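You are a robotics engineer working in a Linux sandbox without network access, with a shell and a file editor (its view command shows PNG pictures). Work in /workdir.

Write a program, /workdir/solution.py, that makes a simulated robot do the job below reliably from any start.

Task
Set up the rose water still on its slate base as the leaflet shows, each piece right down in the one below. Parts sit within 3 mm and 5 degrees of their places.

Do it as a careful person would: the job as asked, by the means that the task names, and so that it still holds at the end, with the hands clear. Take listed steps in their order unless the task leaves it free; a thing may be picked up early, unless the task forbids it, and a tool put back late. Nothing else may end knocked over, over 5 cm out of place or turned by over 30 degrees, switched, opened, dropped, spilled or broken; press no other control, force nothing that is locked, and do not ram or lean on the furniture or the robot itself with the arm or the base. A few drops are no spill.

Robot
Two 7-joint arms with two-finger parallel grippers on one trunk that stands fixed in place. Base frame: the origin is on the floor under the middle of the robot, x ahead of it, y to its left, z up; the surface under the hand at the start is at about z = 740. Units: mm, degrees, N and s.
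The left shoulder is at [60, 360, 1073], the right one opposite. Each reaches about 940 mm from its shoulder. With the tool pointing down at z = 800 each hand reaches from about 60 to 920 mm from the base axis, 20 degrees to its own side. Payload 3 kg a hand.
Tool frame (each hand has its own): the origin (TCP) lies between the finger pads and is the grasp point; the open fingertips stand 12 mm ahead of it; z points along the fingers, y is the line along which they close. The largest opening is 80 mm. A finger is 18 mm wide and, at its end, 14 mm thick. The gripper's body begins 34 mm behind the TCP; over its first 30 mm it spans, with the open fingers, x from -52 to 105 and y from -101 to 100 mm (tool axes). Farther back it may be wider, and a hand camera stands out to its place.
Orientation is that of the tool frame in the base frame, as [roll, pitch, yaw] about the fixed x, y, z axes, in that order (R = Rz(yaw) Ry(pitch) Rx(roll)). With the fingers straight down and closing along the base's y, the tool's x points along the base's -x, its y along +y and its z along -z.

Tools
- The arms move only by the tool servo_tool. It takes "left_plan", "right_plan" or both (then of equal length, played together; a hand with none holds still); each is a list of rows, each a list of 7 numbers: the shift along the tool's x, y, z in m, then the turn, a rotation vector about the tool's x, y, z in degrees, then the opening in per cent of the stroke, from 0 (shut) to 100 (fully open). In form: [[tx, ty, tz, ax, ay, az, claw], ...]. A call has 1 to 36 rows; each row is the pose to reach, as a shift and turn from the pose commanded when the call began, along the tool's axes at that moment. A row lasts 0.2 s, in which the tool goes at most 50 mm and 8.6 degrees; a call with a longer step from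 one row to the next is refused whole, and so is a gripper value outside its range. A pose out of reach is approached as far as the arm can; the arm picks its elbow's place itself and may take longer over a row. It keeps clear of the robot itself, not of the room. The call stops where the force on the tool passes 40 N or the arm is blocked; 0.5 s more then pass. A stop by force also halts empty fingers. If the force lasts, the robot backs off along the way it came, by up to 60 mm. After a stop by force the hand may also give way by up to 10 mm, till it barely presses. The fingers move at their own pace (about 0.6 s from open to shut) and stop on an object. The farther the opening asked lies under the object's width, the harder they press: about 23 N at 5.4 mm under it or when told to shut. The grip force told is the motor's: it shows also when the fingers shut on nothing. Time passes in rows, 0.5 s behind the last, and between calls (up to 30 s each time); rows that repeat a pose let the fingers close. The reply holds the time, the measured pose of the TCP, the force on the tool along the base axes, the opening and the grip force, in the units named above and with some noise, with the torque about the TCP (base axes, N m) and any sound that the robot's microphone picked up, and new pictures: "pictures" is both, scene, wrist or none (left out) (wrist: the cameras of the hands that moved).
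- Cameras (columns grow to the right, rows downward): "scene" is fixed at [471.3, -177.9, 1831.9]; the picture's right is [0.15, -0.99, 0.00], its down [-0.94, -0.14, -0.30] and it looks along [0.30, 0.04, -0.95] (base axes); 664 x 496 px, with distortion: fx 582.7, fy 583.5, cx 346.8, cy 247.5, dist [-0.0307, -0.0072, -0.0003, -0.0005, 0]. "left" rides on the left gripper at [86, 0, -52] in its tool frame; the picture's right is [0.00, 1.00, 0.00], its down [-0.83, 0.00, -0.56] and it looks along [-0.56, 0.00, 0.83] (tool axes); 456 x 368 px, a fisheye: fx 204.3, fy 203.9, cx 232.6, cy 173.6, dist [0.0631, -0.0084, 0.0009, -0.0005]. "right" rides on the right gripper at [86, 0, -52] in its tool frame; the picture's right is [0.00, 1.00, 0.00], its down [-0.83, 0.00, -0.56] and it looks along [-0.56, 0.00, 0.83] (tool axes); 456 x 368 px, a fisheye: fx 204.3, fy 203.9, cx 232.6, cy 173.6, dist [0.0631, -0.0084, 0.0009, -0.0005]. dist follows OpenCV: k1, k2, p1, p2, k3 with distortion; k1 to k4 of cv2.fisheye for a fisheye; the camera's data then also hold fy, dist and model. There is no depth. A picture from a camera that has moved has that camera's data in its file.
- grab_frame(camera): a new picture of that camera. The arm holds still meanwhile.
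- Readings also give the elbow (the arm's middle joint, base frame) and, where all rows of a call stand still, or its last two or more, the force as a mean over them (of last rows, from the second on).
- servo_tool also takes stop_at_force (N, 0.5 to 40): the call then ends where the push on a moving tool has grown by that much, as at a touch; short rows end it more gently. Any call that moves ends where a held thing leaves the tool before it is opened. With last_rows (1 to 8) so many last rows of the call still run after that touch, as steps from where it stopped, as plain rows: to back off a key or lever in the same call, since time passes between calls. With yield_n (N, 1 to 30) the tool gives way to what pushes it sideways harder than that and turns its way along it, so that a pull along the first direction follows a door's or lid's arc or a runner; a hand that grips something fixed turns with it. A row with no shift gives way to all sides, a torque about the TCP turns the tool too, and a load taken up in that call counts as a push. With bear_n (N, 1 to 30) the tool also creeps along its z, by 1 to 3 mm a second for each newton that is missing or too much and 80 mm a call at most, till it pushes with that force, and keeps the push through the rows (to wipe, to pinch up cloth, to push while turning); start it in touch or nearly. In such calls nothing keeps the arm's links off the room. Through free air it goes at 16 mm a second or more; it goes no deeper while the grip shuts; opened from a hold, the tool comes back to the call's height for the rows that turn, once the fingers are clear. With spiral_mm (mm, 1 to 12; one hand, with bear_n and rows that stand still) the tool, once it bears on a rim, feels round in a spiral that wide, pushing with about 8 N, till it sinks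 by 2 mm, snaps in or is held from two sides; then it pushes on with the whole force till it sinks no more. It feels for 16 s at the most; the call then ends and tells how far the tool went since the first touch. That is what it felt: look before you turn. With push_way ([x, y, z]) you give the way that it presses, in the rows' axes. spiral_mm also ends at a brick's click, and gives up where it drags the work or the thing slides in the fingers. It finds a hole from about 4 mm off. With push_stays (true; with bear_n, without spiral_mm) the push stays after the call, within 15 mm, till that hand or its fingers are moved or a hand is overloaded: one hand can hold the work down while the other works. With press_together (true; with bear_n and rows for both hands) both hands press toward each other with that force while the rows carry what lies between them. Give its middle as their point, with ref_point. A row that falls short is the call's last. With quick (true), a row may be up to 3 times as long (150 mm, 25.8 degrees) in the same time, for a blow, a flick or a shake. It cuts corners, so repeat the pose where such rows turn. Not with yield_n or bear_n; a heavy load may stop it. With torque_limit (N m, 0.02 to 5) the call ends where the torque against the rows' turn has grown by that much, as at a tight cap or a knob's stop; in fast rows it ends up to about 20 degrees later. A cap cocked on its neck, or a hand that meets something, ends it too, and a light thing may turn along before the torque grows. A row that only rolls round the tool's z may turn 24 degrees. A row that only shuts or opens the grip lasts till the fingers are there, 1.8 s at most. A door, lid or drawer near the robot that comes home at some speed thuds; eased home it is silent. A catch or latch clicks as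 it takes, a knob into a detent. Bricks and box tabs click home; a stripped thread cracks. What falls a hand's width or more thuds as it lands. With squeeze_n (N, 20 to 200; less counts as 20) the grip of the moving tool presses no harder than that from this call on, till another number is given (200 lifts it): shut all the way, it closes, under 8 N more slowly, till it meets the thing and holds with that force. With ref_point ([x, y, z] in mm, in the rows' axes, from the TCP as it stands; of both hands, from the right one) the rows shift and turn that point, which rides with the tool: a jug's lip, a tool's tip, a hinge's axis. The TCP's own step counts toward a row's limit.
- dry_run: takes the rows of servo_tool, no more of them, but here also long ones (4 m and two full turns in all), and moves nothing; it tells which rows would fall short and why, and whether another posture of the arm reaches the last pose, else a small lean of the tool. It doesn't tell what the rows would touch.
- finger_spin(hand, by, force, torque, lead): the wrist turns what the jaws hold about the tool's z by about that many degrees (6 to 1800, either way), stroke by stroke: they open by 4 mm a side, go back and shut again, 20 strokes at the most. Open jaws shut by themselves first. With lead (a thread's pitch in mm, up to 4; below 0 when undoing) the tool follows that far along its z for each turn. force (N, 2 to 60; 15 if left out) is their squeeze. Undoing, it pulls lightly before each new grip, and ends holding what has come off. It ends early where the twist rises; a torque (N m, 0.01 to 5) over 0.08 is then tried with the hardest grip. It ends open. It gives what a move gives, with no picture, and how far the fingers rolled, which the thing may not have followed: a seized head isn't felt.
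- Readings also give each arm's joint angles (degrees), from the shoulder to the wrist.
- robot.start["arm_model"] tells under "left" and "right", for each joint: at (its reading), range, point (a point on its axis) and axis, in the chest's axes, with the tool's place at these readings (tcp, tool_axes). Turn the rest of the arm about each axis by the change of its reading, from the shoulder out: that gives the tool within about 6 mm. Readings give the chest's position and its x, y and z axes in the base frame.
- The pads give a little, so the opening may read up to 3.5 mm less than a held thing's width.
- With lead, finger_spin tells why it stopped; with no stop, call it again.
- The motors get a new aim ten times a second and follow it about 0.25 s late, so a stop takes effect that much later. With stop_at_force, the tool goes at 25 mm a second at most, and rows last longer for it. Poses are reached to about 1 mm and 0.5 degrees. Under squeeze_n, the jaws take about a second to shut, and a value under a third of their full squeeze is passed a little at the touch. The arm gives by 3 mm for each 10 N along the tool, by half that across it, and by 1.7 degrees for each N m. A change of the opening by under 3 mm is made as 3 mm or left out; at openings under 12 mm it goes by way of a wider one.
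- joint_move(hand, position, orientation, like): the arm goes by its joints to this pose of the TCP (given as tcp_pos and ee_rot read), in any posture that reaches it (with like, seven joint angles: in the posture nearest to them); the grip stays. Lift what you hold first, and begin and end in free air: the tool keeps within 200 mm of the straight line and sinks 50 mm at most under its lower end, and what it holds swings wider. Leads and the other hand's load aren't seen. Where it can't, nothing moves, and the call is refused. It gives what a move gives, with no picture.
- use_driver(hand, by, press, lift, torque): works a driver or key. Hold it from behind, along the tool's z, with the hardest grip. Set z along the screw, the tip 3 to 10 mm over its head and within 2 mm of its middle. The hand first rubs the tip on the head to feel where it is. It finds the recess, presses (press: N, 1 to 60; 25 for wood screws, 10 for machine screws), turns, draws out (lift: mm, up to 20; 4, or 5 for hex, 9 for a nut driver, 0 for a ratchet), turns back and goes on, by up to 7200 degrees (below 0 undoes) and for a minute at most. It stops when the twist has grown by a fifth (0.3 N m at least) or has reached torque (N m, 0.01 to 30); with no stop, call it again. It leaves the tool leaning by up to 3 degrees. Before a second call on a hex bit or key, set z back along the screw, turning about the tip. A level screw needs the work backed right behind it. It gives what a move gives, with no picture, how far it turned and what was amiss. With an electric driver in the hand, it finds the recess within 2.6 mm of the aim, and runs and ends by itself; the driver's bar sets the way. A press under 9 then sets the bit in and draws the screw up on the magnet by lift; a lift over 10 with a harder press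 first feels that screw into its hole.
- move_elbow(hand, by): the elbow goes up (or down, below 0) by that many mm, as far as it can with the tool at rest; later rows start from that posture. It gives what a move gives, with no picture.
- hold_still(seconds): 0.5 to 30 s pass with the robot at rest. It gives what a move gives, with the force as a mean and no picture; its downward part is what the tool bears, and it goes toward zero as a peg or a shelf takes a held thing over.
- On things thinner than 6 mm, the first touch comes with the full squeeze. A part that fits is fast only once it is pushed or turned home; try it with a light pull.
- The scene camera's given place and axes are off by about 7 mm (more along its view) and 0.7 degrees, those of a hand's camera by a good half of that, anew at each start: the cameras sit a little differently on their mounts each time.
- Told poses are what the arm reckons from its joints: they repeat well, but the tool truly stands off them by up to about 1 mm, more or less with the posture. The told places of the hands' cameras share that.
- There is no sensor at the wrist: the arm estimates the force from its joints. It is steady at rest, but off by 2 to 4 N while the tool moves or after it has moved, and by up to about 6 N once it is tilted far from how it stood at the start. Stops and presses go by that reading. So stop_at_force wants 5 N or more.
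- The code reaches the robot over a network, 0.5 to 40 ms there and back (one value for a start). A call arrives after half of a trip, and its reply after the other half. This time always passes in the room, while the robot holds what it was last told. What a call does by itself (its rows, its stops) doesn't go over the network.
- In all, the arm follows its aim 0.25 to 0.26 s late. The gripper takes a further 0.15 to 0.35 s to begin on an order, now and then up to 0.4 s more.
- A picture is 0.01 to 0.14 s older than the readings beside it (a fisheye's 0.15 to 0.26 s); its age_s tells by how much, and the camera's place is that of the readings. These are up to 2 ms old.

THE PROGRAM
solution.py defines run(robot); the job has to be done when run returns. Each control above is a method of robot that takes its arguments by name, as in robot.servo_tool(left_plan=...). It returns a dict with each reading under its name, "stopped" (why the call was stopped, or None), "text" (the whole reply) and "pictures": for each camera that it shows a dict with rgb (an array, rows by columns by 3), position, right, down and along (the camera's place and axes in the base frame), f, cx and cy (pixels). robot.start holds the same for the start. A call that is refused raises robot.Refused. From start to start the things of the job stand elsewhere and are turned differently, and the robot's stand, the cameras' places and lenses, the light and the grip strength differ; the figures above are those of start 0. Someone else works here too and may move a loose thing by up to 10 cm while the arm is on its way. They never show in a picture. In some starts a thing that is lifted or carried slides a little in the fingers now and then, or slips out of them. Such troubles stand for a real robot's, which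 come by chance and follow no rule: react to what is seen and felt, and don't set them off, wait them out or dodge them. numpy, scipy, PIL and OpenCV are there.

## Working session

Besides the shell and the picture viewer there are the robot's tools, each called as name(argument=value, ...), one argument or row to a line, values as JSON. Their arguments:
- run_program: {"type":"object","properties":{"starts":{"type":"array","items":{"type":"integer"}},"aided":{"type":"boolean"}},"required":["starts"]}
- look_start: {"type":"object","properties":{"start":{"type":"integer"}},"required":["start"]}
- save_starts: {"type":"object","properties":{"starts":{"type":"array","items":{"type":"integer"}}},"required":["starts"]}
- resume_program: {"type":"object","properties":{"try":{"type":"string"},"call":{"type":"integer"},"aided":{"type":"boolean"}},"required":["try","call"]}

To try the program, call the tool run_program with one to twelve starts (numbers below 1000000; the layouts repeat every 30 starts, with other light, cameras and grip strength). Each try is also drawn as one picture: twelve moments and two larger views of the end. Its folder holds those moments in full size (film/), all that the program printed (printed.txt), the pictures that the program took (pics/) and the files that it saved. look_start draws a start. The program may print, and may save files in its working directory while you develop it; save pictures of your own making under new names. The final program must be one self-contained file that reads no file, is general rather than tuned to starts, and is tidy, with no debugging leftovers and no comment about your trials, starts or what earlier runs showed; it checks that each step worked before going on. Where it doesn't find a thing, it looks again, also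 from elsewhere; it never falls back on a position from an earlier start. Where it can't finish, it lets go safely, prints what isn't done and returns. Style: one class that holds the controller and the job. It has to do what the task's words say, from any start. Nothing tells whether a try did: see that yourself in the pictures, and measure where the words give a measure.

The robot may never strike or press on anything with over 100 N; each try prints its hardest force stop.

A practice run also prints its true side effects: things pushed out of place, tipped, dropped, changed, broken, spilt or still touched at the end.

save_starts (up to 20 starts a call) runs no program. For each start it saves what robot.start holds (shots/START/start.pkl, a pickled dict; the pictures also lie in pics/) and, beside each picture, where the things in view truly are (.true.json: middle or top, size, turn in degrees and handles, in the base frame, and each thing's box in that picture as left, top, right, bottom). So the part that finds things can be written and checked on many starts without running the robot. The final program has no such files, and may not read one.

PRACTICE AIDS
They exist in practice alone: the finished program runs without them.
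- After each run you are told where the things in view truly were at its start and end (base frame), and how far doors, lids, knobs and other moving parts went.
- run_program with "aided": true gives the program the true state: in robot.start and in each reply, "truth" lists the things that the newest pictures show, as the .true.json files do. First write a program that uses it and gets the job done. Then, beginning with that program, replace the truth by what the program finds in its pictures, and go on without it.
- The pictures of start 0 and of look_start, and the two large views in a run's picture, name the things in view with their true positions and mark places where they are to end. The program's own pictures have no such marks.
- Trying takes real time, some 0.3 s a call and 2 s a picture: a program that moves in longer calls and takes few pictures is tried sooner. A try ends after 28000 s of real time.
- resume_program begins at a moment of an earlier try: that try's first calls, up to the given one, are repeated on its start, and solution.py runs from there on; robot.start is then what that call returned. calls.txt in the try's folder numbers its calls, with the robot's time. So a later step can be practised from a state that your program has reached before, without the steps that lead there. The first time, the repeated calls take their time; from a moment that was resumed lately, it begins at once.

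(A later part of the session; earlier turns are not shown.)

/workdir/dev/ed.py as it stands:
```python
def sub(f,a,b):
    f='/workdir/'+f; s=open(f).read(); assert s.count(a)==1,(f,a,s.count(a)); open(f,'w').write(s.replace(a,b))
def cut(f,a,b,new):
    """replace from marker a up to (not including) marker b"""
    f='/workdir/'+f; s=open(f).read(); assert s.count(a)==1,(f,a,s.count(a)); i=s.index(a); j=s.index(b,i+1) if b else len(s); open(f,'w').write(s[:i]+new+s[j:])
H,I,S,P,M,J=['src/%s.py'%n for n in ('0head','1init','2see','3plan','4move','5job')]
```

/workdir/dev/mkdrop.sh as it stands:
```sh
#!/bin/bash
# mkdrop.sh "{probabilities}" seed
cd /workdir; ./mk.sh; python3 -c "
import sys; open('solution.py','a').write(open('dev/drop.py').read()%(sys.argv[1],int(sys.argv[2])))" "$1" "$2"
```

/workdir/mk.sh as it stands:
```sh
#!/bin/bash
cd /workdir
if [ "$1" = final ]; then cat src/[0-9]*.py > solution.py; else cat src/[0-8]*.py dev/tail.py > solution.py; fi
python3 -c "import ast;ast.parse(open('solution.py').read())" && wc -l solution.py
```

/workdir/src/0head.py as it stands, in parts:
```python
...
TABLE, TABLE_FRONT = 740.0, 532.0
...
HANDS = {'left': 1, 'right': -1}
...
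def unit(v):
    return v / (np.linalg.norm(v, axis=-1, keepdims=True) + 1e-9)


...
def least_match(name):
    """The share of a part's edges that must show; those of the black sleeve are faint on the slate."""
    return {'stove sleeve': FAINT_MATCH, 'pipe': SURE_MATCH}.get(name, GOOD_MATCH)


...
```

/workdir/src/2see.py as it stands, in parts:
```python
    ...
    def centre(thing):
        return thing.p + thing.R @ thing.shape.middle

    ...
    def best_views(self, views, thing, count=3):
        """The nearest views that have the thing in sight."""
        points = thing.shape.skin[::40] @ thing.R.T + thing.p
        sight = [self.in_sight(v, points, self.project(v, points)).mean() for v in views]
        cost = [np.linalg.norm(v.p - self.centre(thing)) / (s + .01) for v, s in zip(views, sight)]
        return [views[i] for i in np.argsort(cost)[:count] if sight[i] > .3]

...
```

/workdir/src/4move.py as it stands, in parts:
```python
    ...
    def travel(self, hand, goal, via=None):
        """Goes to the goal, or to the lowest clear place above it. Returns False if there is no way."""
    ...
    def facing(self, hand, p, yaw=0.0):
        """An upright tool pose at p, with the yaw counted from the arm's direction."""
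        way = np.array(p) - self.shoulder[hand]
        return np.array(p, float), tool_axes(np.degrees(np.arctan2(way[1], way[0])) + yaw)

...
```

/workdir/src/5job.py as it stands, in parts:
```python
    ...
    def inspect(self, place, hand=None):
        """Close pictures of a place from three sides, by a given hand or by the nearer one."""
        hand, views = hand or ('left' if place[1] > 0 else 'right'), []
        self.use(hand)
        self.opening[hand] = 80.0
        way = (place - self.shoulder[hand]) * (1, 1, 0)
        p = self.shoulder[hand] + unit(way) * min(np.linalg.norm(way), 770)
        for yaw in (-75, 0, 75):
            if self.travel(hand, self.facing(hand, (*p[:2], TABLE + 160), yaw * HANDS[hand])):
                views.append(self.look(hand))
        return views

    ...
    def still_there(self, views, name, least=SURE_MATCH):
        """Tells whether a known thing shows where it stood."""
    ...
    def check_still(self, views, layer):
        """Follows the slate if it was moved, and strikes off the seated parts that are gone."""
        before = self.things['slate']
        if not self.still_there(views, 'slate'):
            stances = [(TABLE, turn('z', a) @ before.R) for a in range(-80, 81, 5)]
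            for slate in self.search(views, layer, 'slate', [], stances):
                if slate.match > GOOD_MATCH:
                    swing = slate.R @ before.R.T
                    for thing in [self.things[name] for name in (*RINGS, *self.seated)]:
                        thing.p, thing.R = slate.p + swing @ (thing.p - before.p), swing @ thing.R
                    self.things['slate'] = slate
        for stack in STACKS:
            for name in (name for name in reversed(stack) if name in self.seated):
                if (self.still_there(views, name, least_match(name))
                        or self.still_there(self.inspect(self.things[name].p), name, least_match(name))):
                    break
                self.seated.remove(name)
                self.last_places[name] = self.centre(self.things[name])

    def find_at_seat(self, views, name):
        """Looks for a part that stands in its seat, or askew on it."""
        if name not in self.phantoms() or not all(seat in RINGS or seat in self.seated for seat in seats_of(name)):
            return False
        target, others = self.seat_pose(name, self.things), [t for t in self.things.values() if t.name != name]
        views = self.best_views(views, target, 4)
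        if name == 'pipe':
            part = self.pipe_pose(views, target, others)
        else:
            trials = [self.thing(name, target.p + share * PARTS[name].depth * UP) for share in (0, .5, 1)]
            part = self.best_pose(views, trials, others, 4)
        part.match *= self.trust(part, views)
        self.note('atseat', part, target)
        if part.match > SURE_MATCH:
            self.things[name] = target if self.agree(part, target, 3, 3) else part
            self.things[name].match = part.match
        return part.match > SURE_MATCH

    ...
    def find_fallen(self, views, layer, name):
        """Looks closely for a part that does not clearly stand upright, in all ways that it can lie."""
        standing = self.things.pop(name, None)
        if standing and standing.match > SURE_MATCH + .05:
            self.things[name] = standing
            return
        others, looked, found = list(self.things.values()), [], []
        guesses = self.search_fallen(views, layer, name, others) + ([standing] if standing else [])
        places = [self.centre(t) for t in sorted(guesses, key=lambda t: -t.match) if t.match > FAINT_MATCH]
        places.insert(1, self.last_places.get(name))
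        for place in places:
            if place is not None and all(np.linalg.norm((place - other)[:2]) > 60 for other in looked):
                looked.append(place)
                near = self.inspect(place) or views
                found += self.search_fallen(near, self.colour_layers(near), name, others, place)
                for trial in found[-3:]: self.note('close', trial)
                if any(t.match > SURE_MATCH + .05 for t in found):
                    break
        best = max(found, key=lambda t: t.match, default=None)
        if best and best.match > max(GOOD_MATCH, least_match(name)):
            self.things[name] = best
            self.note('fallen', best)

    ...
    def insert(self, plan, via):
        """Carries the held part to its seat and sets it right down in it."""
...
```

run_program(
  starts=[0,3,5,9,12,14],
  aided=true,
)

```text
start 0: the program ran to its end; ended at 770 s after 383 calls; force stops 0; side effects: none; picture: runs/027_start0/film.png
truly, at the start (base frame, mm): slate base middle [863.0, -39.0, 754.0], turned -170.0 degrees; tea light middle [636.0, -148.0, 748.0], turned -158.0 degrees; stove sleeve middle [747.0, 160.0, 762.0], turned 144.0 degrees; copper boiler middle [627.0, 76.0, 786.0], turned 87.0 degrees; petal column middle [639.0, 222.0, 768.0], turned 140.0 degrees; onion head middle [842.0, 280.0, 770.0], turned 29.0 degrees; rose water bottle middle [614.0, -402.0, 782.0], turned -39.0 degrees; coil cooler middle [719.0, -178.0, 792.0], turned -118.0 degrees; swan neck pipe middle [780.0, -368.0, 802.0], turned -96.0 degrees; cooler block middle [630.0, -285.0, 753.0], turned -90.0 degrees; name plate middle [660.0, 400.0, 765.0], turned -90.0 degrees; plate block middle [660.0, 400.0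, 750.0], turned -90.0 degrees; pipe rest middle [780.0, -368.0, 777.0], turned -96.0 degrees; rose head middle [651.0, 506.0, 788.0], turned -50.0 degrees
truly, at the end (base frame, mm): slate base middle [825.0, -30.0, 754.0], turned 178.0 degrees; stove sleeve middle [881.0, -31.0, 778.0], turned 84.0 degrees; copper boiler middle [880.0, -32.0, 839.0], turned 75.0 degrees; petal column middle [879.0, -32.0, 903.0], turned 116.0 degrees; onion head middle [880.0, -32.0, 951.0], turned 7.0 degrees; rose water bottle middle [760.0, -27.0, 798.0], turned -43.0 degrees; coil cooler middle [760.0, -27.0, 877.0], turned -117.0 degrees; swan neck pipe middle [820.0, -29.0, 966.0], turned 178.0 degrees; rose head middle [651.0, 506.0, 788.0], turned -50.0 degrees; cooler block middle [630.0, -285.0, 753.0], turned -90.0 degrees; rose block middle [650.0, 505.0, 755.0], turned -90.0 degrees; name plate middle [660.0, 400.0, 765.0], turned -90.0 degrees; plate block middle [660.0, 400.0, 750.0], turned -90.0 degrees
Setback: test drop of the coil cooler at [ 726. -161.  764.].
Setback: no way was found to move the onion head.
Setback: no way was found to move the onion head.
The still is set up.

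start 3: the program ran to its end; ended at 798 s after 376 calls; force stops 0; side effects: none; picture: runs/027_start3/film.png
truly, at the start (base frame, mm): slate base middle [745.0, 105.0, 754.0], turned -90.0 degrees; tea light middle [577.0, 286.0, 748.0], turned -159.0 degrees; stove sleeve middle [619.0, 110.0, 762.0], turned 34.0 degrees; copper boiler middle [684.0, 352.0, 786.0], turned 50.0 degrees; petal column middle [876.0, 175.0, 768.0], turned -159.0 degrees; onion head middle [864.0, 345.0, 770.0], turned -87.0 degrees; rose water bottle middle [583.0, -222.0, 782.0], turned 87.0 degrees; coil cooler middle [885.0, 67.0, 792.0], turned -103.0 degrees; swan neck pipe middle [726.0, -175.0, 802.0], turned -96.0 degrees; cooler block middle [630.0, -85.0, 753.0], turned -90.0 degrees; pipe rest middle [726.0, -174.0, 777.0], turned -96.0 degrees
truly, at the end (base frame, mm): slate base middle [745.0, 105.0, 754.0], turned -90.0 degrees; stove sleeve middle [745.0, 160.0, 778.0], turned 10.0 degrees; copper boiler middle [744.0, 160.0, 839.0], turned 50.0 degrees; petal column middle [744.0, 160.0, 903.0], turned -159.0 degrees; onion head middle [745.0, 159.0, 951.0], turned -87.0 degrees; rose water bottle middle [745.0, 41.0, 798.0], turned 87.0 degrees; coil cooler middle [745.0, 40.0, 877.0], turned -152.0 degrees; swan neck pipe middle [745.0, 99.0, 966.0], turned -90.0 degrees; rose head middle [651.0, 706.0, 788.0], turned -50.0 degrees; name plate middle [660.0, 600.0, 765.0], turned -90.0 degrees; plate block middle [660.0, 600.0, 750.0], turned -90.0 degrees; rose block middle [650.0, 705.0, 755.0], turned -90.0 degrees
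Setback: test drop of the coil cooler at [693. 158. 786.].
Setback: the fingers did not close on the coil cooler.
Setback: not found: coil cooler.
Setback: the coil cooler is not where it was.
The still is set up.

start 5: the program ran to its end; ended at 426 s after 231 calls; force stops 0; side effects: none; picture: runs/027_start5/film.png
truly, at the start (base frame, mm): slate base middle [764.0, 134.0, 754.0], turned -13.0 degrees; tea light middle [550.0, 161.0, 748.0], turned 140.0 degrees; stove sleeve middle [603.0, 314.0, 762.0], turned 94.0 degrees; copper boiler middle [698.0, 482.0, 786.0], turned -165.0 degrees; petal column middle [727.0, 306.0, 768.0], turned 103.0 degrees; onion head middle [833.0, 406.0, 770.0], turned -146.0 degrees; rose water bottle middle [570.0, 34.0, 782.0], turned 128.0 degrees; coil cooler middle [841.0, -84.0, 792.0], turned -23.0 degrees; swan neck pipe middle [727.0, -160.0, 802.0], turned -105.0 degrees; cooler block middle [630.0, -85.0, 753.0], turned -90.0 degrees; pipe rest middle [727.0, -160.0, 777.0], turned -105.0 degrees
truly, at the end (base frame, mm): slate base middle [730.0, 123.0, 754.0], turned -14.0 degrees; stove sleeve middle [676.0, 135.0, 778.0], turned 94.0 degrees; copper boiler middle [676.0, 135.0, 839.0], turned -165.0 degrees; petal column middle [675.0, 135.0, 903.0], turned 103.0 degrees; onion head middle [676.0, 136.0, 951.0], turned -146.0 degrees; rose water bottle middle [792.0, 108.0, 798.0], turned 140.0 degrees; coil cooler middle [792.0, 108.0, 877.0], turned -23.0 degrees; swan neck pipe middle [734.0, 122.0, 966.0], turned -14.0 degrees; rose head middle [651.0, 706.0, 788.0], turned -50.0 degrees; name plate middle [660.0, 600.0, 765.0], turned -90.0 degrees; plate block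 middle [660.0, 600.0, 750.0], turned -90.0 degrees; rose block middle [650.0, 705.0, 755.0], turned -90.0 degrees
Setback: test drop of the coil cooler at [827. -72. 766.].
The still is set up.

start 9: the program ran to its end; ended at 362 s after 215 calls; force stops 0; side effects: none; picture: runs/027_start9/film.png
truly, at the start (base frame, mm): slate base middle [776.0, 10.0, 754.0], turned -90.0 degrees; tea light middle [667.0, 21.0, 748.0], turned -79.0 degrees; stove sleeve middle [622.0, 133.0, 762.0], turned -92.0 degrees; copper boiler middle [641.0, 381.0, 786.0], turned 104.0 degrees; petal column middle [630.0, 209.0, 768.0], turned -90.0 degrees; onion head middle [732.0, 247.0, 770.0], turned -105.0 degrees; rose water bottle middle [575.0, -36.0, 782.0], turned -149.0 degrees; coil cooler middle [833.0, -180.0, 792.0], turned -99.0 degrees; swan neck pipe middle [750.0, -218.0, 802.0], turned -98.0 degrees; cooler block middle [630.0, -185.0, 753.0], turned -90.0 degrees; name plate middle [660.0, 500.0, 765.0], turned -90.0 degrees; plate block middle [660.0, 500.0, 750.0], turned -90.0 degrees; rose head middle [651.0, 606.0, 788.0], turned -50.0 degrees; glass dome middle [800.0, 555.0, 822.0], turned -90.0 degrees; pipe rest middle [750.0, -218.0, 777.0], turned -98.0 degrees; rose block middle [650.0, 605.0, 755.0], turned -90.0 degrees
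truly, at the end (base frame, mm): slate base middle [776.0, 10.0, 754.0], turned -90.0 degrees; stove sleeve middle [776.0, 65.0, 778.0], turned -92.0 degrees; copper boiler middle [777.0, 64.0, 839.0], turned 104.0 degrees; petal column middle [777.0, 65.0, 903.0], turned -90.0 degrees; onion head middle [777.0, 65.0, 951.0], turned -105.0 degrees; rose water bottle middle [776.0, -54.0, 798.0], turned -148.0 degrees; coil cooler middle [777.0, -55.0, 877.0], turned -136.0 degrees; swan neck pipe middle [777.0, 5.0, 966.0], turned -91.0 degrees; rose head middle [651.0, 606.0, 788.0], turned -50.0 degrees; name plate middle [660.0, 500.0, 765.0], turned -90.0 degrees; plate block middle [660.0, 500.0, 750.0], turned -90.0 degrees; rose block middle [650.0, 605.0, 755.0], turned -90.0 degrees; cooler block middle [630.0, -185.0, 753.0], turned -90.0 degrees
Setback: test drop of the coil cooler at [ 833. -181.  806.].
The still is set up.

start 12: the program ran to its end; ended at 560 s after 308 calls; force stops 0; side effects: none; picture: runs/027_start12/film.png
truly, at the start (base frame, mm): slate base middle [759.0, 113.0, 754.0], turned -96.0 degrees; tea light middle [620.0, 98.0, 748.0], turned -121.0 degrees; stove sleeve middle [744.0, 318.0, 762.0], turned 8.0 degrees; copper boiler middle [619.0, 276.0, 786.0], turned -1.0 degrees; petal column middle [698.0, 415.0, 768.0], turned 84.0 degrees; onion head middle [833.0, 376.0, 770.0], turned 117.0 degrees; rose water bottle middle [618.0, 12.0, 782.0], turned -140.0 degrees; coil cooler middle [847.0, -192.0, 792.0], turned -61.0 degrees; swan neck pipe middle [734.0, -167.0, 802.0], turned -90.0 degrees; cooler block middle [630.0, -85.0, 753.0], turned -90.0 degrees; pipe rest middle [734.0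, -167.0, 777.0], turned -90.0 degrees; name plate middle [660.0, 600.0, 765.0], turned -90.0 degrees; plate block middle [660.0, 600.0, 750.0], turned -90.0 degrees
truly, at the end (base frame, mm): slate base middle [759.0, 113.0, 754.0], turned -96.0 degrees; stove sleeve middle [764.0, 168.0, 778.0], turned 8.0 degrees; copper boiler middle [764.0, 167.0, 839.0], turned 0.0 degrees; petal column middle [764.0, 167.0, 903.0], turned 84.0 degrees; onion head middle [765.0, 168.0, 951.0], turned 113.0 degrees; rose water bottle middle [752.0, 48.0, 798.0], turned -140.0 degrees; coil cooler middle [752.0, 48.0, 877.0], turned 153.0 degrees; swan neck pipe middle [758.0, 108.0, 966.0], turned -96.0 degrees; name plate middle [660.0, 600.0, 765.0], turned -90.0 degrees; plate block middle [660.0, 600.0, 750.0], turned -90.0 degrees; rose block middle [650.0, 705.0, 755.0], turned -90.0 degrees
Setback: the onion head was gone when the fingers came down.
Setback: test drop of the coil cooler at [799. -36. 838.].
Setback: no way was found to move the coil cooler.
The still is set up.

start 14: the program ran to its end; ended at 352 s after 213 calls; force stops 0; side effects: none; picture: runs/027_start14/film.png
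truly, at the start (base frame, mm): slate base middle [750.0, 57.0, 754.0], turned -90.0 degrees; tea light middle [629.0, 91.0, 748.0], turned 87.0 degrees; stove sleeve middle [616.0, 216.0, 762.0], turned -23.0 degrees; copper boiler middle [660.0, 383.0, 786.0], turned 59.0 degrees; petal column middle [870.0, 267.0, 768.0], turned 82.0 degrees; onion head middle [916.0, 354.0, 770.0], turned -165.0 degrees; rose water bottle middle [611.0, -40.0, 782.0], turned 21.0 degrees; coil cooler middle [614.0, -265.0, 792.0], turned 42.0 degrees; swan neck pipe middle [783.0, -197.0, 802.0], turned -109.0 degrees; cooler block middle [630.0, -135.0, 753.0], turned -90.0 degrees; pipe rest middle [783.0, -197.0, 777.0], turned -109.0 degrees; leaflet middle [967.0, -235.0, 873.0], turned -86.0 degrees; name plate middle [660.0, 550.0, 765.0], turned -90.0 degrees
truly, at the end (base frame, mm): slate base middle [750.0, 57.0, 754.0], turned -90.0 degrees; stove sleeve middle [750.0, 112.0, 778.0], turned -23.0 degrees; copper boiler middle [749.0, 111.0, 839.0], turned 59.0 degrees; petal column middle [748.0, 112.0, 903.0], turned 58.0 degrees; onion head middle [748.0, 112.0, 951.0], turned -177.0 degrees; rose water bottle middle [750.0, -8.0, 798.0], turned 21.0 degrees; coil cooler middle [749.0, -8.0, 877.0], turned 40.0 degrees; swan neck pipe middle [749.0, 52.0, 966.0], turned -90.0 degrees; name plate middle [660.0, 550.0, 765.0], turned -90.0 degrees; plate block middle [660.0, 550.0, 750.0], turned -90.0 degrees; rose block middle [650.0, 655.0, 755.0], turned -90.0 degrees; cooler block middle [630.0, -135.0, 753.0], turned -90.0 degrees
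Setback: test drop of the coil cooler at [ 652. -230.  774.].
The still is set up.
```

```bash
cd /workdir; python3 dev/sm.py 027 0 12 3 | cut -c1-150; grep -n "onion" runs/027_start0/log.txt | cut -c1-150
```

```text
== 0
 51/18  112s slate  shift  d[0.8 8.4 0.0] r[-0.0 0.0 6.7] m0.92 n100
 68/24  154s stove  plan   [748.6 161.1 740.0] left lean -0 cost 16.4 yaw -192->-228 [640.0 -40.0 740.0]
105/34  255s stove  placed d[-1.0 -2.5 -1.8] r[-3.2 1.8 0.0] m0.59 n180 at[879.0 -34.4 754.2]
158/54  360s onion  press  d[0.0 -0.5 -0.0] r[0.0 -0.1 0.0] m0.66 n144 NOSTOP
187/64  411s !! test drop of the coil cooler at [ 726. -161.  764.]
191/65  419s !! truth coil cooler [721.0, -167.0, 792.0] tilt 0
213/75  447s onion  atseat d[0.0 0.0 0.0] r[0.0 0.0 0.0] m0.00 n0
231/81  490s onion  close  [902.2 58.6 760.2] m0.24 axis [52.1 0.6 23.8]
238/84  506s onion  close  [902.2 58.6 760.2] m0.24 axis [52.1 0.6 23.8]
238/84  506s onion  close  [814.4 -322.4 771.8] m0.46 axis [-54.8 4.3 -16.3]
238/84  506s onion  close  [803.9 -403.6 775.1] m0.38 axis [-54.8 2.9 -16.4]
247/87  530s onion  close  [814.4 -322.4 771.8] m0.46 axis [-54.8 4.3 -16.3]
247/87  530s onion  close  [803.9 -403.6 775.1] m0.38 axis [-54.8 2.9 -16.4]
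247/87  530s onion  close  [675.6 406.6 780.4] m0.27 axis [-47.7 7.9 -30.7]
247/87  530s onion  fallen [814.4 -322.4 771.8] m0.46 axis [-54.8 4.3 -16.3]
247/87  530s !! no way was found to move the onion head
274/98  570s onion  atseat d[0.0 0.0 0.0] r[0.0 0.0 0.0] m0.00 n0
280/101  590s onion  close  [814.9 -317.7 770.6] m0.39 axis [-54.6 0.2 -17.4]
280/101  590s onion  close  [765.1 -374.5 777.6] m0.33 axis [40.6 -28.8 -28.4]
289/104  612s onion  close  [814.9 -317.7 770.6] m0.39 axis [-54.6 0.2 -17.4]
289/104  612s onion  close  [765.1 -374.5 777.6] m0.33 axis [40.6 -28.8 -28.4]
297/107  625s onion  close  [765.1 -374.5 777.6] m0.33 axis [40.6 -28.8 -28.4]
297/107  625s onion  close  [792.5 -407.3 774.3] m0.34 axis [-48.5 25.9 -16.1]
297/107  625s onion  close  [759.0 -317.7 772.3] m0.31 axis [57.3 -1.3 1.4]
306/110  647s onion  close  [792.5 -407.3 774.3] m0.34 axis [-48.5 25.9 -16.1]
306/110  647s onion  close  [759.0 -317.7 772.3] m0.31 axis [57.3 -1.3 1.4]
306/110  647s onion  close  [685.4 407.7 777.1] m0.26 axis [-53.5 3.0 -20.3]
306/110  647s onion  fallen [814.9 -317.7 770.6] m0.39 axis [-54.6 0.2 -17.4]
306/110  647s !! no way was found to move the onion head
325/118  676s onion  atseat d[-0.3 0.6 0.8] r[0.5 0.8 -0.0] m0.60 n215
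329/120  682s onion  low    d[-0.5 0.0 0.0] r[0.0 0.0 -0.0] m0.37 n151
== 3
 35/14   52s coil c plan   [886.2 67.5 740.0] left lean 30 cost 11.0 yaw -23->-23 [600.0 200.0 740.0]
 44/17   77s !! test drop of the coil cooler at [693. 158. 786.]
 49/18   87s !! truth coil cooler [637.0, 162.0, 767.0] tilt 90
 65/25  104s !! brass 0.00
 65/25  104s !! brass 0.00
 65/25  104s !! brass 0.00
 72/28  125s !! brass 0.00
 72/28  125s coil c close  [825.8 -351.9 751.2] m0.37 axis [37.9 0.5 43.0]
 80/31  146s !! brass 2.00
 80/31  146s !! brass -4.00
 80/31  146s !! brass -2.19
 80/31  146s coil c close  [687.7 161.6 790.2] m0.36 axis [-54.4 6.5 -16.9]
 80/31  146s coil c close  [637.8 158.8 786.1] m0.36 axis [57.3 -1.6 1.1]
 80/31  146s coil c close  [620.8 167.1 765.9] m0.45 axis [-53.9 19.4 0.9]
 88/34  172s !! brass 0.61
 88/34  172s !! brass -2.00
 88/34  172s !! brass -1.07
 88/34  172s coil c close  [680.9 145.4 761.3] m0.41 axis [-52.5 17.0 15.3]
 88/34  172s coil c close  [621.6 166.7 765.9] m0.34 axis [-53.6 20.3 0.1]
 88/34  172s coil c close  [640.9 140.6 769.7] m0.30 axis [-7.3 56.8 -0.9]
 88/34  172s coil c fallen [620.8 167.1 765.9] m0.45 axis [-53.9 19.4 0.9]
 88/34  172s coil c plan   [620.8 167.1 765.9] right lean 31 cost 21.9 yaw -17->-2 [580.0 -400.0 740.0]
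 94/36  205s coil c low    d[0.9 0.2 0.1] r[0.1 0.2 0.4] m0.25 n82
 97/36  211s !! the fingers did not close on the coil cooler
116/44  236s !! brass 1.86
125/47  258s !! brass -0.97
125/47  258s !! brass -2.99
125/47  258s !! brass -1.28
125/47  258s coil c close  [615.6 168.3 827.6] m0.35 axis [32.7 -11.5 -45.6]
125/47  258s coil c close  [635.4 156.2 784.6] m0.34 axis [55.8 -12.9 0.8]
125/47  258s coil c close  [637.9 164.3 763.4] m0.33 axis [-56.2 11.2 1.9]
125/47  258s !! not found: coil cooler
143/55  295s !! brass -1.01
143/55  295s !! brass -2.27
143/55  295s !! brass -1.56
151/58  326s !! brass -0.13
151/58  326s !! brass -2.00
151/58  326s !! brass 0.00
151/58  326s coil c close  [680.4 143.0 759.2] m0.41 axis [-49.6 23.5 16.5]
151/58  326s coil c close  [621.2 166.9 766.3] m0.38 axis [-53.7 20.0 -0.1]
151/58  326s coil c close  [613.3 118.5 768.2] m0.30 axis [-57.3 1.3 -1.4]
158/61  354s !! brass 2.76
158/61  354s !! brass 1.92
158/61  354s !! brass 4.00
158/61  354s coil c close  [685.7 141.7 769.4] m0.44 axis [-53.5 20.5 1.0]
158/61  354s coil c close  [621.5 167.2 765.5] m0.41 axis [-53.9 19.4 0.6]
158/61  354s coil c close  [637.2 160.8 789.8] m0.33 axis [57.3 -2.1 -0.7]
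167/64  385s !! brass 0.00
167/64  385s coil c close  [621.5 167.2 765.5] m0.41 axis [-53.9 19.4 0.6]
167/64  385s coil c close  [637.2 160.8 789.8] m0.33 axis [57.3 -2.1 -0.7]
167/64  385s coil c close  [826.0 -350.7 750.9] m0.34 axis [36.7 -0.4 44.0]
175/67  405s !! brass -1.00
175/67  405s !! brass -1.00
175/67  405s !! brass -1.00
175/67  405s coil c close  [614.6 151.3 826.4] m0.38 axis [34.8 0.7 -45.5]
175/67  405s coil c close  [630.3 170.6 761.1] m0.36 axis [-55.6 0.1 13.7]
175/67  405s coil c close  [638.4 153.2 787.8] m0.34 axis [57.2 2.5 2.0]
175/67  405s coil c fallen [685.7 141.7 769.4] m0.44 axis [-53.5 20.5 1.0]
233/89  517s petal  hover  d[-1.1 3.9 -0.0] r[-0.0 0.0 0.0] m0.57 n307
284/107  608s bottle press  d[-0.6 0.4 8.7] r[-0.2 -0.2 0.0] m0.65 n124
285/107  612s bottle press2 d[-0.0 0.5 0.1] r[-0.0 -0.2 0.0] m0.65 n124
288/108  615s coil c plan   [685.7 141.7 769.4] left lean 29 cost 16.5 yaw -21->1 [580.0 380.0 740.0]
291/109  627s coil c hover  d[-0.6 -7.6 -0.3] r[-0.1 -0.4 0.2] m0.25 n267
291/109  627s !! the coil cooler is not where it was
312/117  653s !! brass 1.90
312/117  653s !! brass 0.00
312/117  653s !! brass -0.90
320/120  679s !! brass 4.71
320/120  679s coil c close  [679.3 124.3 763.9] m0.56 axis [-53.8 19.6 0.9]
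320/120  679s coil c fallen [679.3 124.3 763.9] m0.56 axis [-53.8 19.6 0.9]
320/120  679s coil c plan   [679.3 124.3 763.9] left lean 29 cost 16.6 yaw -20->1 [580.0 380.0 740.0]
329/124  708s coil c load   d[-0.2 0.0 -3.2] r[-0.0 -0.1 -0.0] m0.54 n75
== 12
111/44  179s onion  low    d[7.8 3.9 -0.0] r[0.0 0.0 -0.0] m0.04 n152
112/44  181s !! the onion head was gone when the fingers came down
174/68  285s !! test drop of the coil cooler at [799. -36. 838.]
178/69  294s !! truth coil cooler [844.0, -90.0, 767.0] tilt 90
194/76  312s !! brass 3.48
200/79  329s !! brass 2.88
200/79  329s coil c close  [808.8 -53.6 765.9] m0.61 axis [39.8 -41.2 0.3]
200/79  329s coil c fallen [808.8 -53.6 765.9] m0.61 axis [39.8 -41.2 0.3]
200/79  329s !! no way was found to move the coil cooler
220/87  360s !! brass 3.00
228/90  380s !! brass 2.93
228/90  380s !! brass 0.79
228/90  380s coil c close  [808.3 -53.4 766.5] m0.51 axis [39.8 -41.2 0.5]
228/90  380s coil c close  [839.3 -68.1 765.3] m0.33 axis [-53.0 -21.8 1.3]
237/93  403s !! brass 3.50
237/93  403s !! brass 1.00
237/93  403s !! brass -2.99
237/93  403s coil c close  [809.5 -53.8 766.4] m0.51 axis [39.9 -41.1 -0.1]
237/93  403s coil c close  [835.4 -79.2 761.7] m0.32 axis [-41.0 36.5 16.4]
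237/93  403s coil c close  [837.4 -87.2 787.7] m0.32 axis [21.9 -51.4 -12.5]
237/93  403s coil c fallen [809.5 -53.8 766.4] m0.51 axis [39.9 -41.1 -0.1]
237/93  403s coil c plan   [809.5 -53.8 766.4] right lean 17 cost 48.9 yaw -46->31 [534.5 -266.3 767.0]
241/95  431s coil c low    d[0.2 -2.1 0.4] r[-0.1 -0.1 -0.3] m0.26 n134
243/96  433s coil c grip   d[-0.1 -0.0 -0.0] r[-0.0 -0.0 0.0] m0.17 n137 at[809.1 -54.7 765.0] gap 80.0 53.1 F 0 27
246/97  440s coil c load   d[-0.6 0.3 -2.2] r[0.5 -0.8 -0.2] m0.41 n139
250/97  450s coil c plan   [534.5 -266.3 767.0] right lean -36 cost 17.0 yaw 24->192 [580.0 -260.0 740.0]
252/98  456s coil c hover  d[-7.4 9.3 -1.3] r[-0.1 0.1 -1.3] m0.58 n255
4: 35/14   50s onion  found  [843.6 281.2 740.0] m0.70 axis [-0.0 0.0 57.3]
54:142/48  322s onion  plan   [843.6 281.2 740.0] left lean 42 cost 9.9 yaw -2->-24 
55:145/49  333s onion  hover  d[0.2 2.1 -0.0] r[-0.0 -0.0 0.0] m0.69 n124
56:147/50  339s onion  low    d[0.6 -1.3 0.0] r[-0.0 0.0 -0.0] m0.60 n172
57:149/51  341s onion  grip   d[-0.2 -0.4 0.0] r[0.0 -0.0 0.0] m0.66 n144 at[843.6 282.9 740.0] gap 16.8 73.3 F 23 0
58:156/54  353s onion  load   d[-0.3 0.2 -0.2] r[-0.0 -0.2 -0.0] m0.66 n144
60:158/54  360s onion  press  d[0.0 -0.5 -0.0] r[0.0 -0.1 0.0] m0.66 n144 NOSTOP
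61:161/55  364s onion  placed d[-1.1 -0.2 0.1] r[0.1 0.8 -0.0] m0.71 n169 at[878.3 -32.0 921.1]
77:207/72  437s onion  there  d[0.0 0.0 0.0] r[0.0 0.0 0.0] m0.00 n0
78:213/75  447s onion  there  d[-3.2 -0.3 0.0] r[-0.0 -0.0 0.0] m0.34 n169
86:213/75  447s onion  atseat d[0.0 0.0 0.0] r[0.0 0.0 0.0] m0.00 n0
88:231/81  490s onion  close  [902.2 58.6 760.2] m0.24 axis [52.1 0.6 23.8]
89:238/84  506s onion  close  [902.2 58.6 760.2] m0.24 axis [52.1 0.6 23.8]
90:238/84  506s onion  close  [814.4 -322.4 771.8] m0.46 axis [-54.8 4.3 -16.3]
91:238/84  506s onion  close  [803.9 -403.6 775.1] m0.38 axis [-54.8 2.9 -16.4]
92:247/87  530s onion  close  [814.4 -322.4 771.8] m0.46 axis [-54.8 4.3 -16.3]
93:247/87  530s onion  close  [803.9 -403.6 775.1] m0.38 axis [-54.8 2.9 -16.4]
94:247/87  530s onion  close  [675.6 406.6 780.4] m0.27 axis [-47.7 7.9 -30.7]
95:247/87  530s onion  fallen [814.4 -322.4 771.8] m0.46 axis [-54.8 4.3 -16.3]
96:247/87  530s !! no way was found to move the onion head
106:274/98  570s onion  atseat d[0.0 0.0 0.0] r[0.0 0.0 0.0] m0.00 n0
108:280/101  590s onion  close  [814.9 -317.7 770.6] m0.39 axis [-54.6 0.2 -17.4]
109:280/101  590s onion  close  [765.1 -374.5 777.6] m0.33 axis [40.6 -28.8 -28.4]
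110:289/104  612s onion  close  [814.9 -317.7 770.6] m0.39 axis [-54.6 0.2 -17.4]
111:289/104  612s onion  close  [765.1 -374.5 777.6] m0.33 axis [40.6 -28.8 -28.4]
112:297/107  625s onion  close  [765.1 -374.5 777.6] m0.33 axis [40.6 -28.8 -28.4]
113:297/107  625s onion  close  [792.5 -407.3 774.3] m0.34 axis [-48.5 25.9 -16.1]
114:297/107  625s onion  close  [759.0 -317.7 772.3] m0.31 axis [57.3 -1.3 1.4]
115:306/110  647s onion  close  [792.5 -407.3 774.3] m0.34 axis [-48.5 25.9 -16.1]
116:306/110  647s onion  close  [759.0 -317.7 772.3] m0.31 axis [57.3 -1.3 1.4]
117:306/110  647s onion  close  [685.4 407.7 777.1] m0.26 axis [-53.5 3.0 -20.3]
118:306/110  647s onion  fallen [814.9 -317.7 770.6] m0.39 axis [-54.6 0.2 -17.4]
119:306/110  647s !! no way was found to move the onion head
128:325/118  676s onion  atseat d[-0.3 0.6 0.8] r[0.5 0.8 -0.0] m0.60 n215
130:325/118  676s onion  plan   [879.4 -31.8 921.0] right lean 36 cost 6.5 yaw 24->24 
131:327/119  680s onion  hover  d[0.5 -0.2 0.0] r[-0.0 0.0 0.0] m0.72 n170
132:329/120  682s onion  low    d[-0.5 0.0 0.0] r[0.0 0.0 -0.0] m0.37 n151
133:331/121  684s onion  grip   d[-1.0 -0.3 0.1] r[0.0 0.0 -0.0] m0.61 n119 at[878.8 -32.3 921.1] gap 79.6 16.4 F 0 23
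134:338/124  691s onion  load   d[0.2 -0.5 0.7] r[-0.1 -0.3 -0.0] m0.73 n151
136:340/124  698s onion  press  d[0.2 0.1 0.6] r[0.0 -0.4 0.0] m0.61 n119
137:343/125  701s onion  placed d[0.1 0.2 0.1] r[-0.2 0.1 0.0] m0.77 n168 at[879.8 -32.0 921.1]
150:371/136  750s onion  seat   d[-1.3 0.1 -0.0] r[0.0 -0.0 0.0] m0.61 n315
```

```bash
cd /workdir; python3 - <<'EOF'
import sys; sys.path.insert(0,'/workdir/dev')
from ed import *
sub(J,"""        way = (place - self.shoulder[hand]) * (1, 1, 0)
        p = self.shoulder[hand] + unit(way) * min(np.linalg.norm(way), 770)
        for yaw in (-75, 0, 75):
            if self.travel(hand, self.facing(hand, (*p[:2], TABLE + 160), yaw * HANDS[hand])):
""","""        way, lift = (place - self.shoulder[hand]) * (1, 1, 0), max(0, place[2] - TABLE - 60)
        p = self.shoulder[hand] + unit(way) * min(np.linalg.norm(way), 770 - .15 * lift)
        for yaw in (-75, 0, 75):
            if self.travel(hand, self.facing(hand, (*p[:2], TABLE + 160 + lift), yaw * HANDS[hand])):
""")
sub(J,"""                if (self.still_there(views, name, least_match(name))
                        or self.still_there(self.inspect(self.things[name].p), name, least_match(name))):
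                    break
                self.seated.remove(name)
                self.last_places[name] = self.centre(self.things[name])
""","""                middle, least = self.centre(self.things[name]), least_match(name)
                if self.still_there(views, name, least) or self.still_there(self.inspect(middle), name, least):
                    break
                self.seated.remove(name)
                self.last_places[name] = middle
""")
sub(J,"""        views = self.best_views(views, target, 4)
        if name == 'pipe':""","""        views = self.best_views(views + self.inspect(self.centre(target)), target, 4)
        if name == 'pipe':""")
sub(J,"near = self.inspect(place) or views","near = self.inspect(np.r_[place[:2], TABLE]) or views")
EOF
dev/mkdrop.sh "{'onion head':1,'bottle':.5}" 3
```

```text
2000 solution.py
```

run_program(
  starts=[0,2,11,16,19,22],
  aided=true,
)

```text
start 0: the program ran to its end; ended at 448 s after 231 calls; force stops 0; side effects: none; picture: runs/028_start0/film.png
truly, at the start (base frame, mm): slate base middle [863.0, -39.0, 754.0], turned -170.0 degrees; tea light middle [636.0, -148.0, 748.0], turned -158.0 degrees; stove sleeve middle [747.0, 160.0, 762.0], turned 144.0 degrees; copper boiler middle [627.0, 76.0, 786.0], turned 87.0 degrees; petal column middle [639.0, 222.0, 768.0], turned 140.0 degrees; onion head middle [842.0, 280.0, 770.0], turned 29.0 degrees; rose water bottle middle [614.0, -402.0, 782.0], turned -39.0 degrees; coil cooler middle [719.0, -178.0, 792.0], turned -118.0 degrees; swan neck pipe middle [780.0, -368.0, 802.0], turned -96.0 degrees; cooler block middle [630.0, -285.0, 753.0], turned -90.0 degrees; name plate middle [660.0, 400.0, 765.0], turned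 -90.0 degrees; plate block middle [660.0, 400.0, 750.0], turned -90.0 degrees; pipe rest middle [780.0, -368.0, 777.0], turned -96.0 degrees; rose head middle [651.0, 506.0, 788.0], turned -50.0 degrees
truly, at the end (base frame, mm): slate base middle [829.0, -29.0, 754.0], turned -179.0 degrees; stove sleeve middle [883.0, -27.0, 778.0], turned 168.0 degrees; copper boiler middle [882.0, -27.0, 839.0], turned 77.0 degrees; petal column middle [882.0, -27.0, 903.0], turned 116.0 degrees; onion head middle [882.0, -27.0, 951.0], turned 1.0 degrees; rose water bottle middle [763.0, -30.0, 798.0], turned -43.0 degrees; coil cooler middle [763.0, -30.0, 877.0], turned -118.0 degrees; swan neck pipe middle [823.0, -28.0, 966.0], turned -179.0 degrees; rose head middle [651.0, 506.0, 788.0], turned -50.0 degrees; cooler block middle [630.0, -285.0, 753.0], turned -90.0 degrees; rose block middle [650.0, 505.0, 755.0], turned -90.0 degrees; name plate middle [660.0, 400.0, 765.0], turned -90.0 degrees; plate block middle [660.0, 400.0, 750.0], turned -90.0 degrees
Setback: test drop of the onion head at [754.  88. 777.].
The still is set up.

start 2: the program ran to its end; ended at 480 s after 271 calls; force stops 0; side effects: none; picture: runs/028_start2/film.png
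truly, at the start (base frame, mm): slate base middle [780.0, 50.0, 754.0], turned -80.0 degrees; tea light middle [611.0, 99.0, 748.0], turned 102.0 degrees; stove sleeve middle [632.0, 180.0, 762.0], turned 136.0 degrees; copper boiler middle [661.0, 370.0, 786.0], turned 132.0 degrees; petal column middle [802.0, 274.0, 768.0], turned 165.0 degrees; onion head middle [907.0, 307.0, 770.0], turned 162.0 degrees; rose water bottle middle [640.0, 15.0, 782.0], turned -112.0 degrees; coil cooler middle [653.0, -163.0, 802.0], turned -129.0 degrees; swan neck pipe middle [768.0, -192.0, 802.0], turned -96.0 degrees; cooler block middle [653.0, -163.0, 753.0], turned -129.0 degrees; pipe rest middle [768.0, -192.0, 777.0], turned -96.0 degrees; name plate middle [660.0, 550.0, 765.0], turned -90.0 degrees; plate block middle [660.0, 550.0, 750.0], turned -90.0 degrees; glass dome middle [800.0, 605.0, 822.0], turned -90.0 degrees; rose head middle [651.0, 656.0, 788.0], turned -50.0 degrees
truly, at the end (base frame, mm): slate base middle [780.0, 50.0, 754.0], turned -80.0 degrees; stove sleeve middle [771.0, 104.0, 778.0], turned 135.0 degrees; copper boiler middle [771.0, 103.0, 839.0], turned 132.0 degrees; petal column middle [771.0, 103.0, 903.0], turned 164.0 degrees; onion head middle [771.0, 103.0, 951.0], turned -25.0 degrees; rose water bottle middle [791.0, -14.0, 798.0], turned -112.0 degrees; coil cooler middle [790.0, -15.0, 877.0], turned -105.0 degrees; swan neck pipe middle [781.0, 44.0, 966.0], turned -81.0 degrees; name plate middle [660.0, 550.0, 765.0], turned -90.0 degrees; plate block middle [660.0, 550.0, 750.0], turned -90.0 degrees; rose block middle [650.0, 655.0, 755.0], turned -90.0 degrees; cooler block middle [653.0, -163.0, 753.0], turned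 -129.0 degrees
Setback: test drop of the onion head at [760. 224. 881.].
Setback: the onion head is not where it was.
The still is set up.

start 11: the program ran to its end; ended at 541 s after 304 calls; force stops 0; side effects: none; picture: runs/028_start11/film.png
truly, at the start (base frame, mm): slate base middle [831.0, 25.0, 754.0], turned -180.0 degrees; tea light middle [752.0, -95.0, 748.0], turned -27.0 degrees; stove sleeve middle [730.0, 140.0, 762.0], turned 83.0 degrees; copper boiler middle [667.0, 250.0, 786.0], turned 107.0 degrees; petal column middle [836.0, 169.0, 768.0], turned -36.0 degrees; onion head middle [785.0, 333.0, 770.0], turned -76.0 degrees; rose water bottle middle [625.0, 14.0, 782.0], turned 34.0 degrees; coil cooler middle [664.0, -325.0, 792.0], turned -147.0 degrees; swan neck pipe middle [750.0, -235.0, 802.0], turned -90.0 degrees; cooler block middle [630.0, -185.0, 753.0], turned -90.0 degrees; pipe rest middle [750.0, -235.0, 777.0], turned -90.0 degrees; name plate middle [660.0, 500.0, 765.0], turned -90.0 degrees; plate block middle [660.0, 500.0, 750.0], turned -90.0 degrees; rose head middle [651.0, 606.0, 788.0], turned -50.0 degrees
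truly, at the end (base frame, mm): slate base middle [792.0, 23.0, 754.0], turned 180.0 degrees; stove sleeve middle [847.0, 22.0, 778.0], turned -13.0 degrees; copper boiler middle [847.0, 23.0, 839.0], turned 95.0 degrees; petal column middle [847.0, 23.0, 903.0], turned -24.0 degrees; onion head middle [848.0, 23.0, 951.0], turned -100.0 degrees; rose water bottle middle [726.0, 24.0, 798.0], turned 33.0 degrees; coil cooler middle [727.0, 24.0, 877.0], turned -147.0 degrees; swan neck pipe middle [787.0, 23.0, 966.0], turned 179.0 degrees; rose head middle [651.0, 606.0, 788.0], turned -50.0 degrees; name plate middle [660.0, 500.0, 765.0], turned -90.0 degrees; plate block middle [660.0, 500.0, 750.0], turned -90.0 degrees; rose block middle [650.0, 605.0, 755.0], turned -90.0 degrees; cooler block middle [630.0, -185.0, 753.0], turned -90.0 degrees
Setback: test drop of the onion head at [781. 316. 763.].
Setback: the pipe slipped out of the fingers.
Setback: the pipe slipped out of the fingers.
The still is set up.

start 16: the program ran to its end; ended at 451 s after 262 calls; force stops 0; side effects: none; picture: runs/028_start16/film.png
truly, at the start (base frame, mm): slate base middle [771.0, -65.0, 754.0], turned -100.0 degrees; tea light middle [557.0, -23.0, 748.0], turned -167.0 degrees; stove sleeve middle [610.0, 48.0, 762.0], turned -97.0 degrees; copper boiler middle [669.0, 266.0, 786.0], turned 156.0 degrees; petal column middle [676.0, 141.0, 768.0], turned -155.0 degrees; onion head middle [874.0, 142.0, 770.0], turned 1.0 degrees; rose water bottle middle [601.0, -117.0, 782.0], turned 116.0 degrees; coil cooler middle [664.0, -406.0, 792.0], turned -163.0 degrees; swan neck pipe middle [795.0, -343.0, 802.0], turned -60.0 degrees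; cooler block middle [630.0, -285.0, 753.0], turned -90.0 degrees; name plate middle [660.0, 400.0, 765.0], turned -90.0 degrees; plate block middle [660.0, 400.0, 750.0], turned -90.0 degrees; pipe rest middle [795.0, -342.0, 777.0], turned -60.0 degrees
truly, at the end (base frame, mm): slate base middle [771.0, -64.0, 754.0], turned -100.0 degrees; stove sleeve middle [782.0, -10.0, 778.0], turned -96.0 degrees; copper boiler middle [782.0, -10.0, 839.0], turned 160.0 degrees; petal column middle [782.0, -9.0, 903.0], turned -155.0 degrees; onion head middle [783.0, -9.0, 951.0], turned 1.0 degrees; rose water bottle middle [759.0, -128.0, 798.0], turned 116.0 degrees; coil cooler middle [759.0, -127.0, 877.0], turned -163.0 degrees; swan neck pipe middle [771.0, -68.0, 966.0], turned -101.0 degrees; rose head middle [651.0, 506.0, 788.0], turned -50.0 degrees; cooler block middle [630.0, -285.0, 753.0], turned -90.0 degrees; rose block middle [650.0, 505.0, 755.0], turned -90.0 degrees; name plate middle [660.0, 400.0, 765.0], turned -90.0 degrees; plate block middle [660.0, 400.0, 750.0], turned -90.0 degrees
Setback: the tea light slipped out of the fingers.
Setback: test drop of the onion head at [798. 149. 770.].
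The still is set up.

start 19: the program ran to its end; ended at 743 s after 400 calls; force stops 0; side effects: none; picture: runs/028_start19/film.png
truly, at the start (base frame, mm): slate base middle [820.0, 130.0, 754.0], turned 179.0 degrees; tea light middle [589.0, 162.0, 748.0], turned -101.0 degrees; stove sleeve middle [594.0, 253.0, 762.0], turned -117.0 degrees; copper boiler middle [612.0, 428.0, 786.0], turned -28.0 degrees; petal column middle [783.0, 251.0, 768.0], turned -16.0 degrees; onion head middle [737.0, 435.0, 770.0], turned 90.0 degrees; rose water bottle middle [613.0, 29.0, 782.0], turned 82.0 degrees; coil cooler middle [602.0, -214.0, 792.0], turned -84.0 degrees; swan neck pipe middle [717.0, -111.0, 802.0], turned -97.0 degrees; cooler block middle [630.0, -85.0, 753.0], turned -90.0 degrees; pipe rest middle [717.0, -111.0, 777.0], turned -97.0 degrees; name plate middle [660.0, 600.0, 765.0], turned -90.0 degrees; plate block middle [660.0, 600.0, 750.0], turned -90.0 degrees; rose head middle [651.0, 706.0, 788.0], turned -50.0 degrees; glass dome middle [800.0, 655.0, 822.0], turned -90.0 degrees; leaflet middle [969.0, -210.0, 873.0], turned -93.0 degrees
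truly, at the end (base frame, mm): slate base middle [820.0, 130.0, 754.0], turned 179.0 degrees; stove sleeve middle [876.0, 129.0, 778.0], turned -117.0 degrees; copper boiler middle [876.0, 129.0, 839.0], turned -40.0 degrees; petal column middle [876.0, 129.0, 903.0], turned -16.0 degrees; onion head middle [876.0, 129.0, 951.0], turned 77.0 degrees; rose water bottle middle [756.0, 131.0, 798.0], turned 164.0 degrees; coil cooler middle [756.0, 132.0, 877.0], turned -84.0 degrees; swan neck pipe middle [816.0, 130.0, 966.0], turned 179.0 degrees; rose head middle [651.0, 706.0, 788.0], turned -50.0 degrees; name plate middle [660.0, 600.0, 765.0], turned -90.0 degrees; plate block middle [660.0, 600.0, 750.0], turned -90.0 degrees; rose block middle [650.0, 705.0, 755.0], turned -90.0 degrees
Setback: test drop of the onion head at [744. 317. 762.].
Setback: test drop of the bottle at [756. 130. 815.].
The still is set up.

start 22: the program ran to its end; ended at 839 s after 431 calls; force stops 0; side effects: none; picture: runs/028_start22/film.png
truly, at the start (base frame, mm): slate base middle [791.0, 39.0, 754.0], turned -173.0 degrees; tea light middle [666.0, -103.0, 748.0], turned 164.0 degrees; stove sleeve middle [657.0, 255.0, 762.0], turned -25.0 degrees; copper boiler middle [785.0, 216.0, 786.0], turned 152.0 degrees; petal column middle [680.0, 358.0, 768.0], turned -136.0 degrees; onion head middle [588.0, 24.0, 770.0], turned 94.0 degrees; rose water bottle middle [746.0, -139.0, 782.0], turned 89.0 degrees; coil cooler middle [833.0, -122.0, 792.0], turned 127.0 degrees; swan neck pipe middle [720.0, -268.0, 802.0], turned -98.0 degrees; cooler block middle [630.0, -185.0, 753.0], turned -90.0 degrees; pipe rest middle [720.0, -268.0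, 777.0], turned -98.0 degrees; name plate middle [660.0, 500.0, 765.0], turned -90.0 degrees; plate block middle [660.0, 500.0, 750.0], turned -90.0 degrees
truly, at the end (base frame, mm): slate base middle [756.0, 53.0, 754.0], turned -171.0 degrees; stove sleeve middle [811.0, 62.0, 778.0], turned -96.0 degrees; copper boiler middle [811.0, 62.0, 839.0], turned 151.0 degrees; petal column middle [811.0, 62.0, 903.0], turned -136.0 degrees; onion head middle [811.0, 62.0, 951.0], turned -93.0 degrees; rose water bottle middle [691.0, 42.0, 798.0], turned 149.0 degrees; coil cooler middle [691.0, 42.0, 877.0], turned 113.0 degrees; swan neck pipe middle [751.0, 52.0, 966.0], turned -171.0 degrees; name plate middle [660.0, 500.0, 765.0], turned -90.0 degrees; plate block middle [660.0, 500.0, 750.0], turned -90.0 degrees; rose block middle [650.0, 605.0, 755.0], turned -90.0 degrees; cooler block middle [630.0, -185.0, 753.0], turned -90.0 degrees; pipe rest middle [720.0, -268.0, 777.0], turned -98.0 degrees
Setback: the petal column was gone when the fingers came down.
Setback: not found: petal column.
Setback: test drop of the onion head at [718.  11. 885.].
Setback: the onion head is not where it was.
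The still is set up.
```

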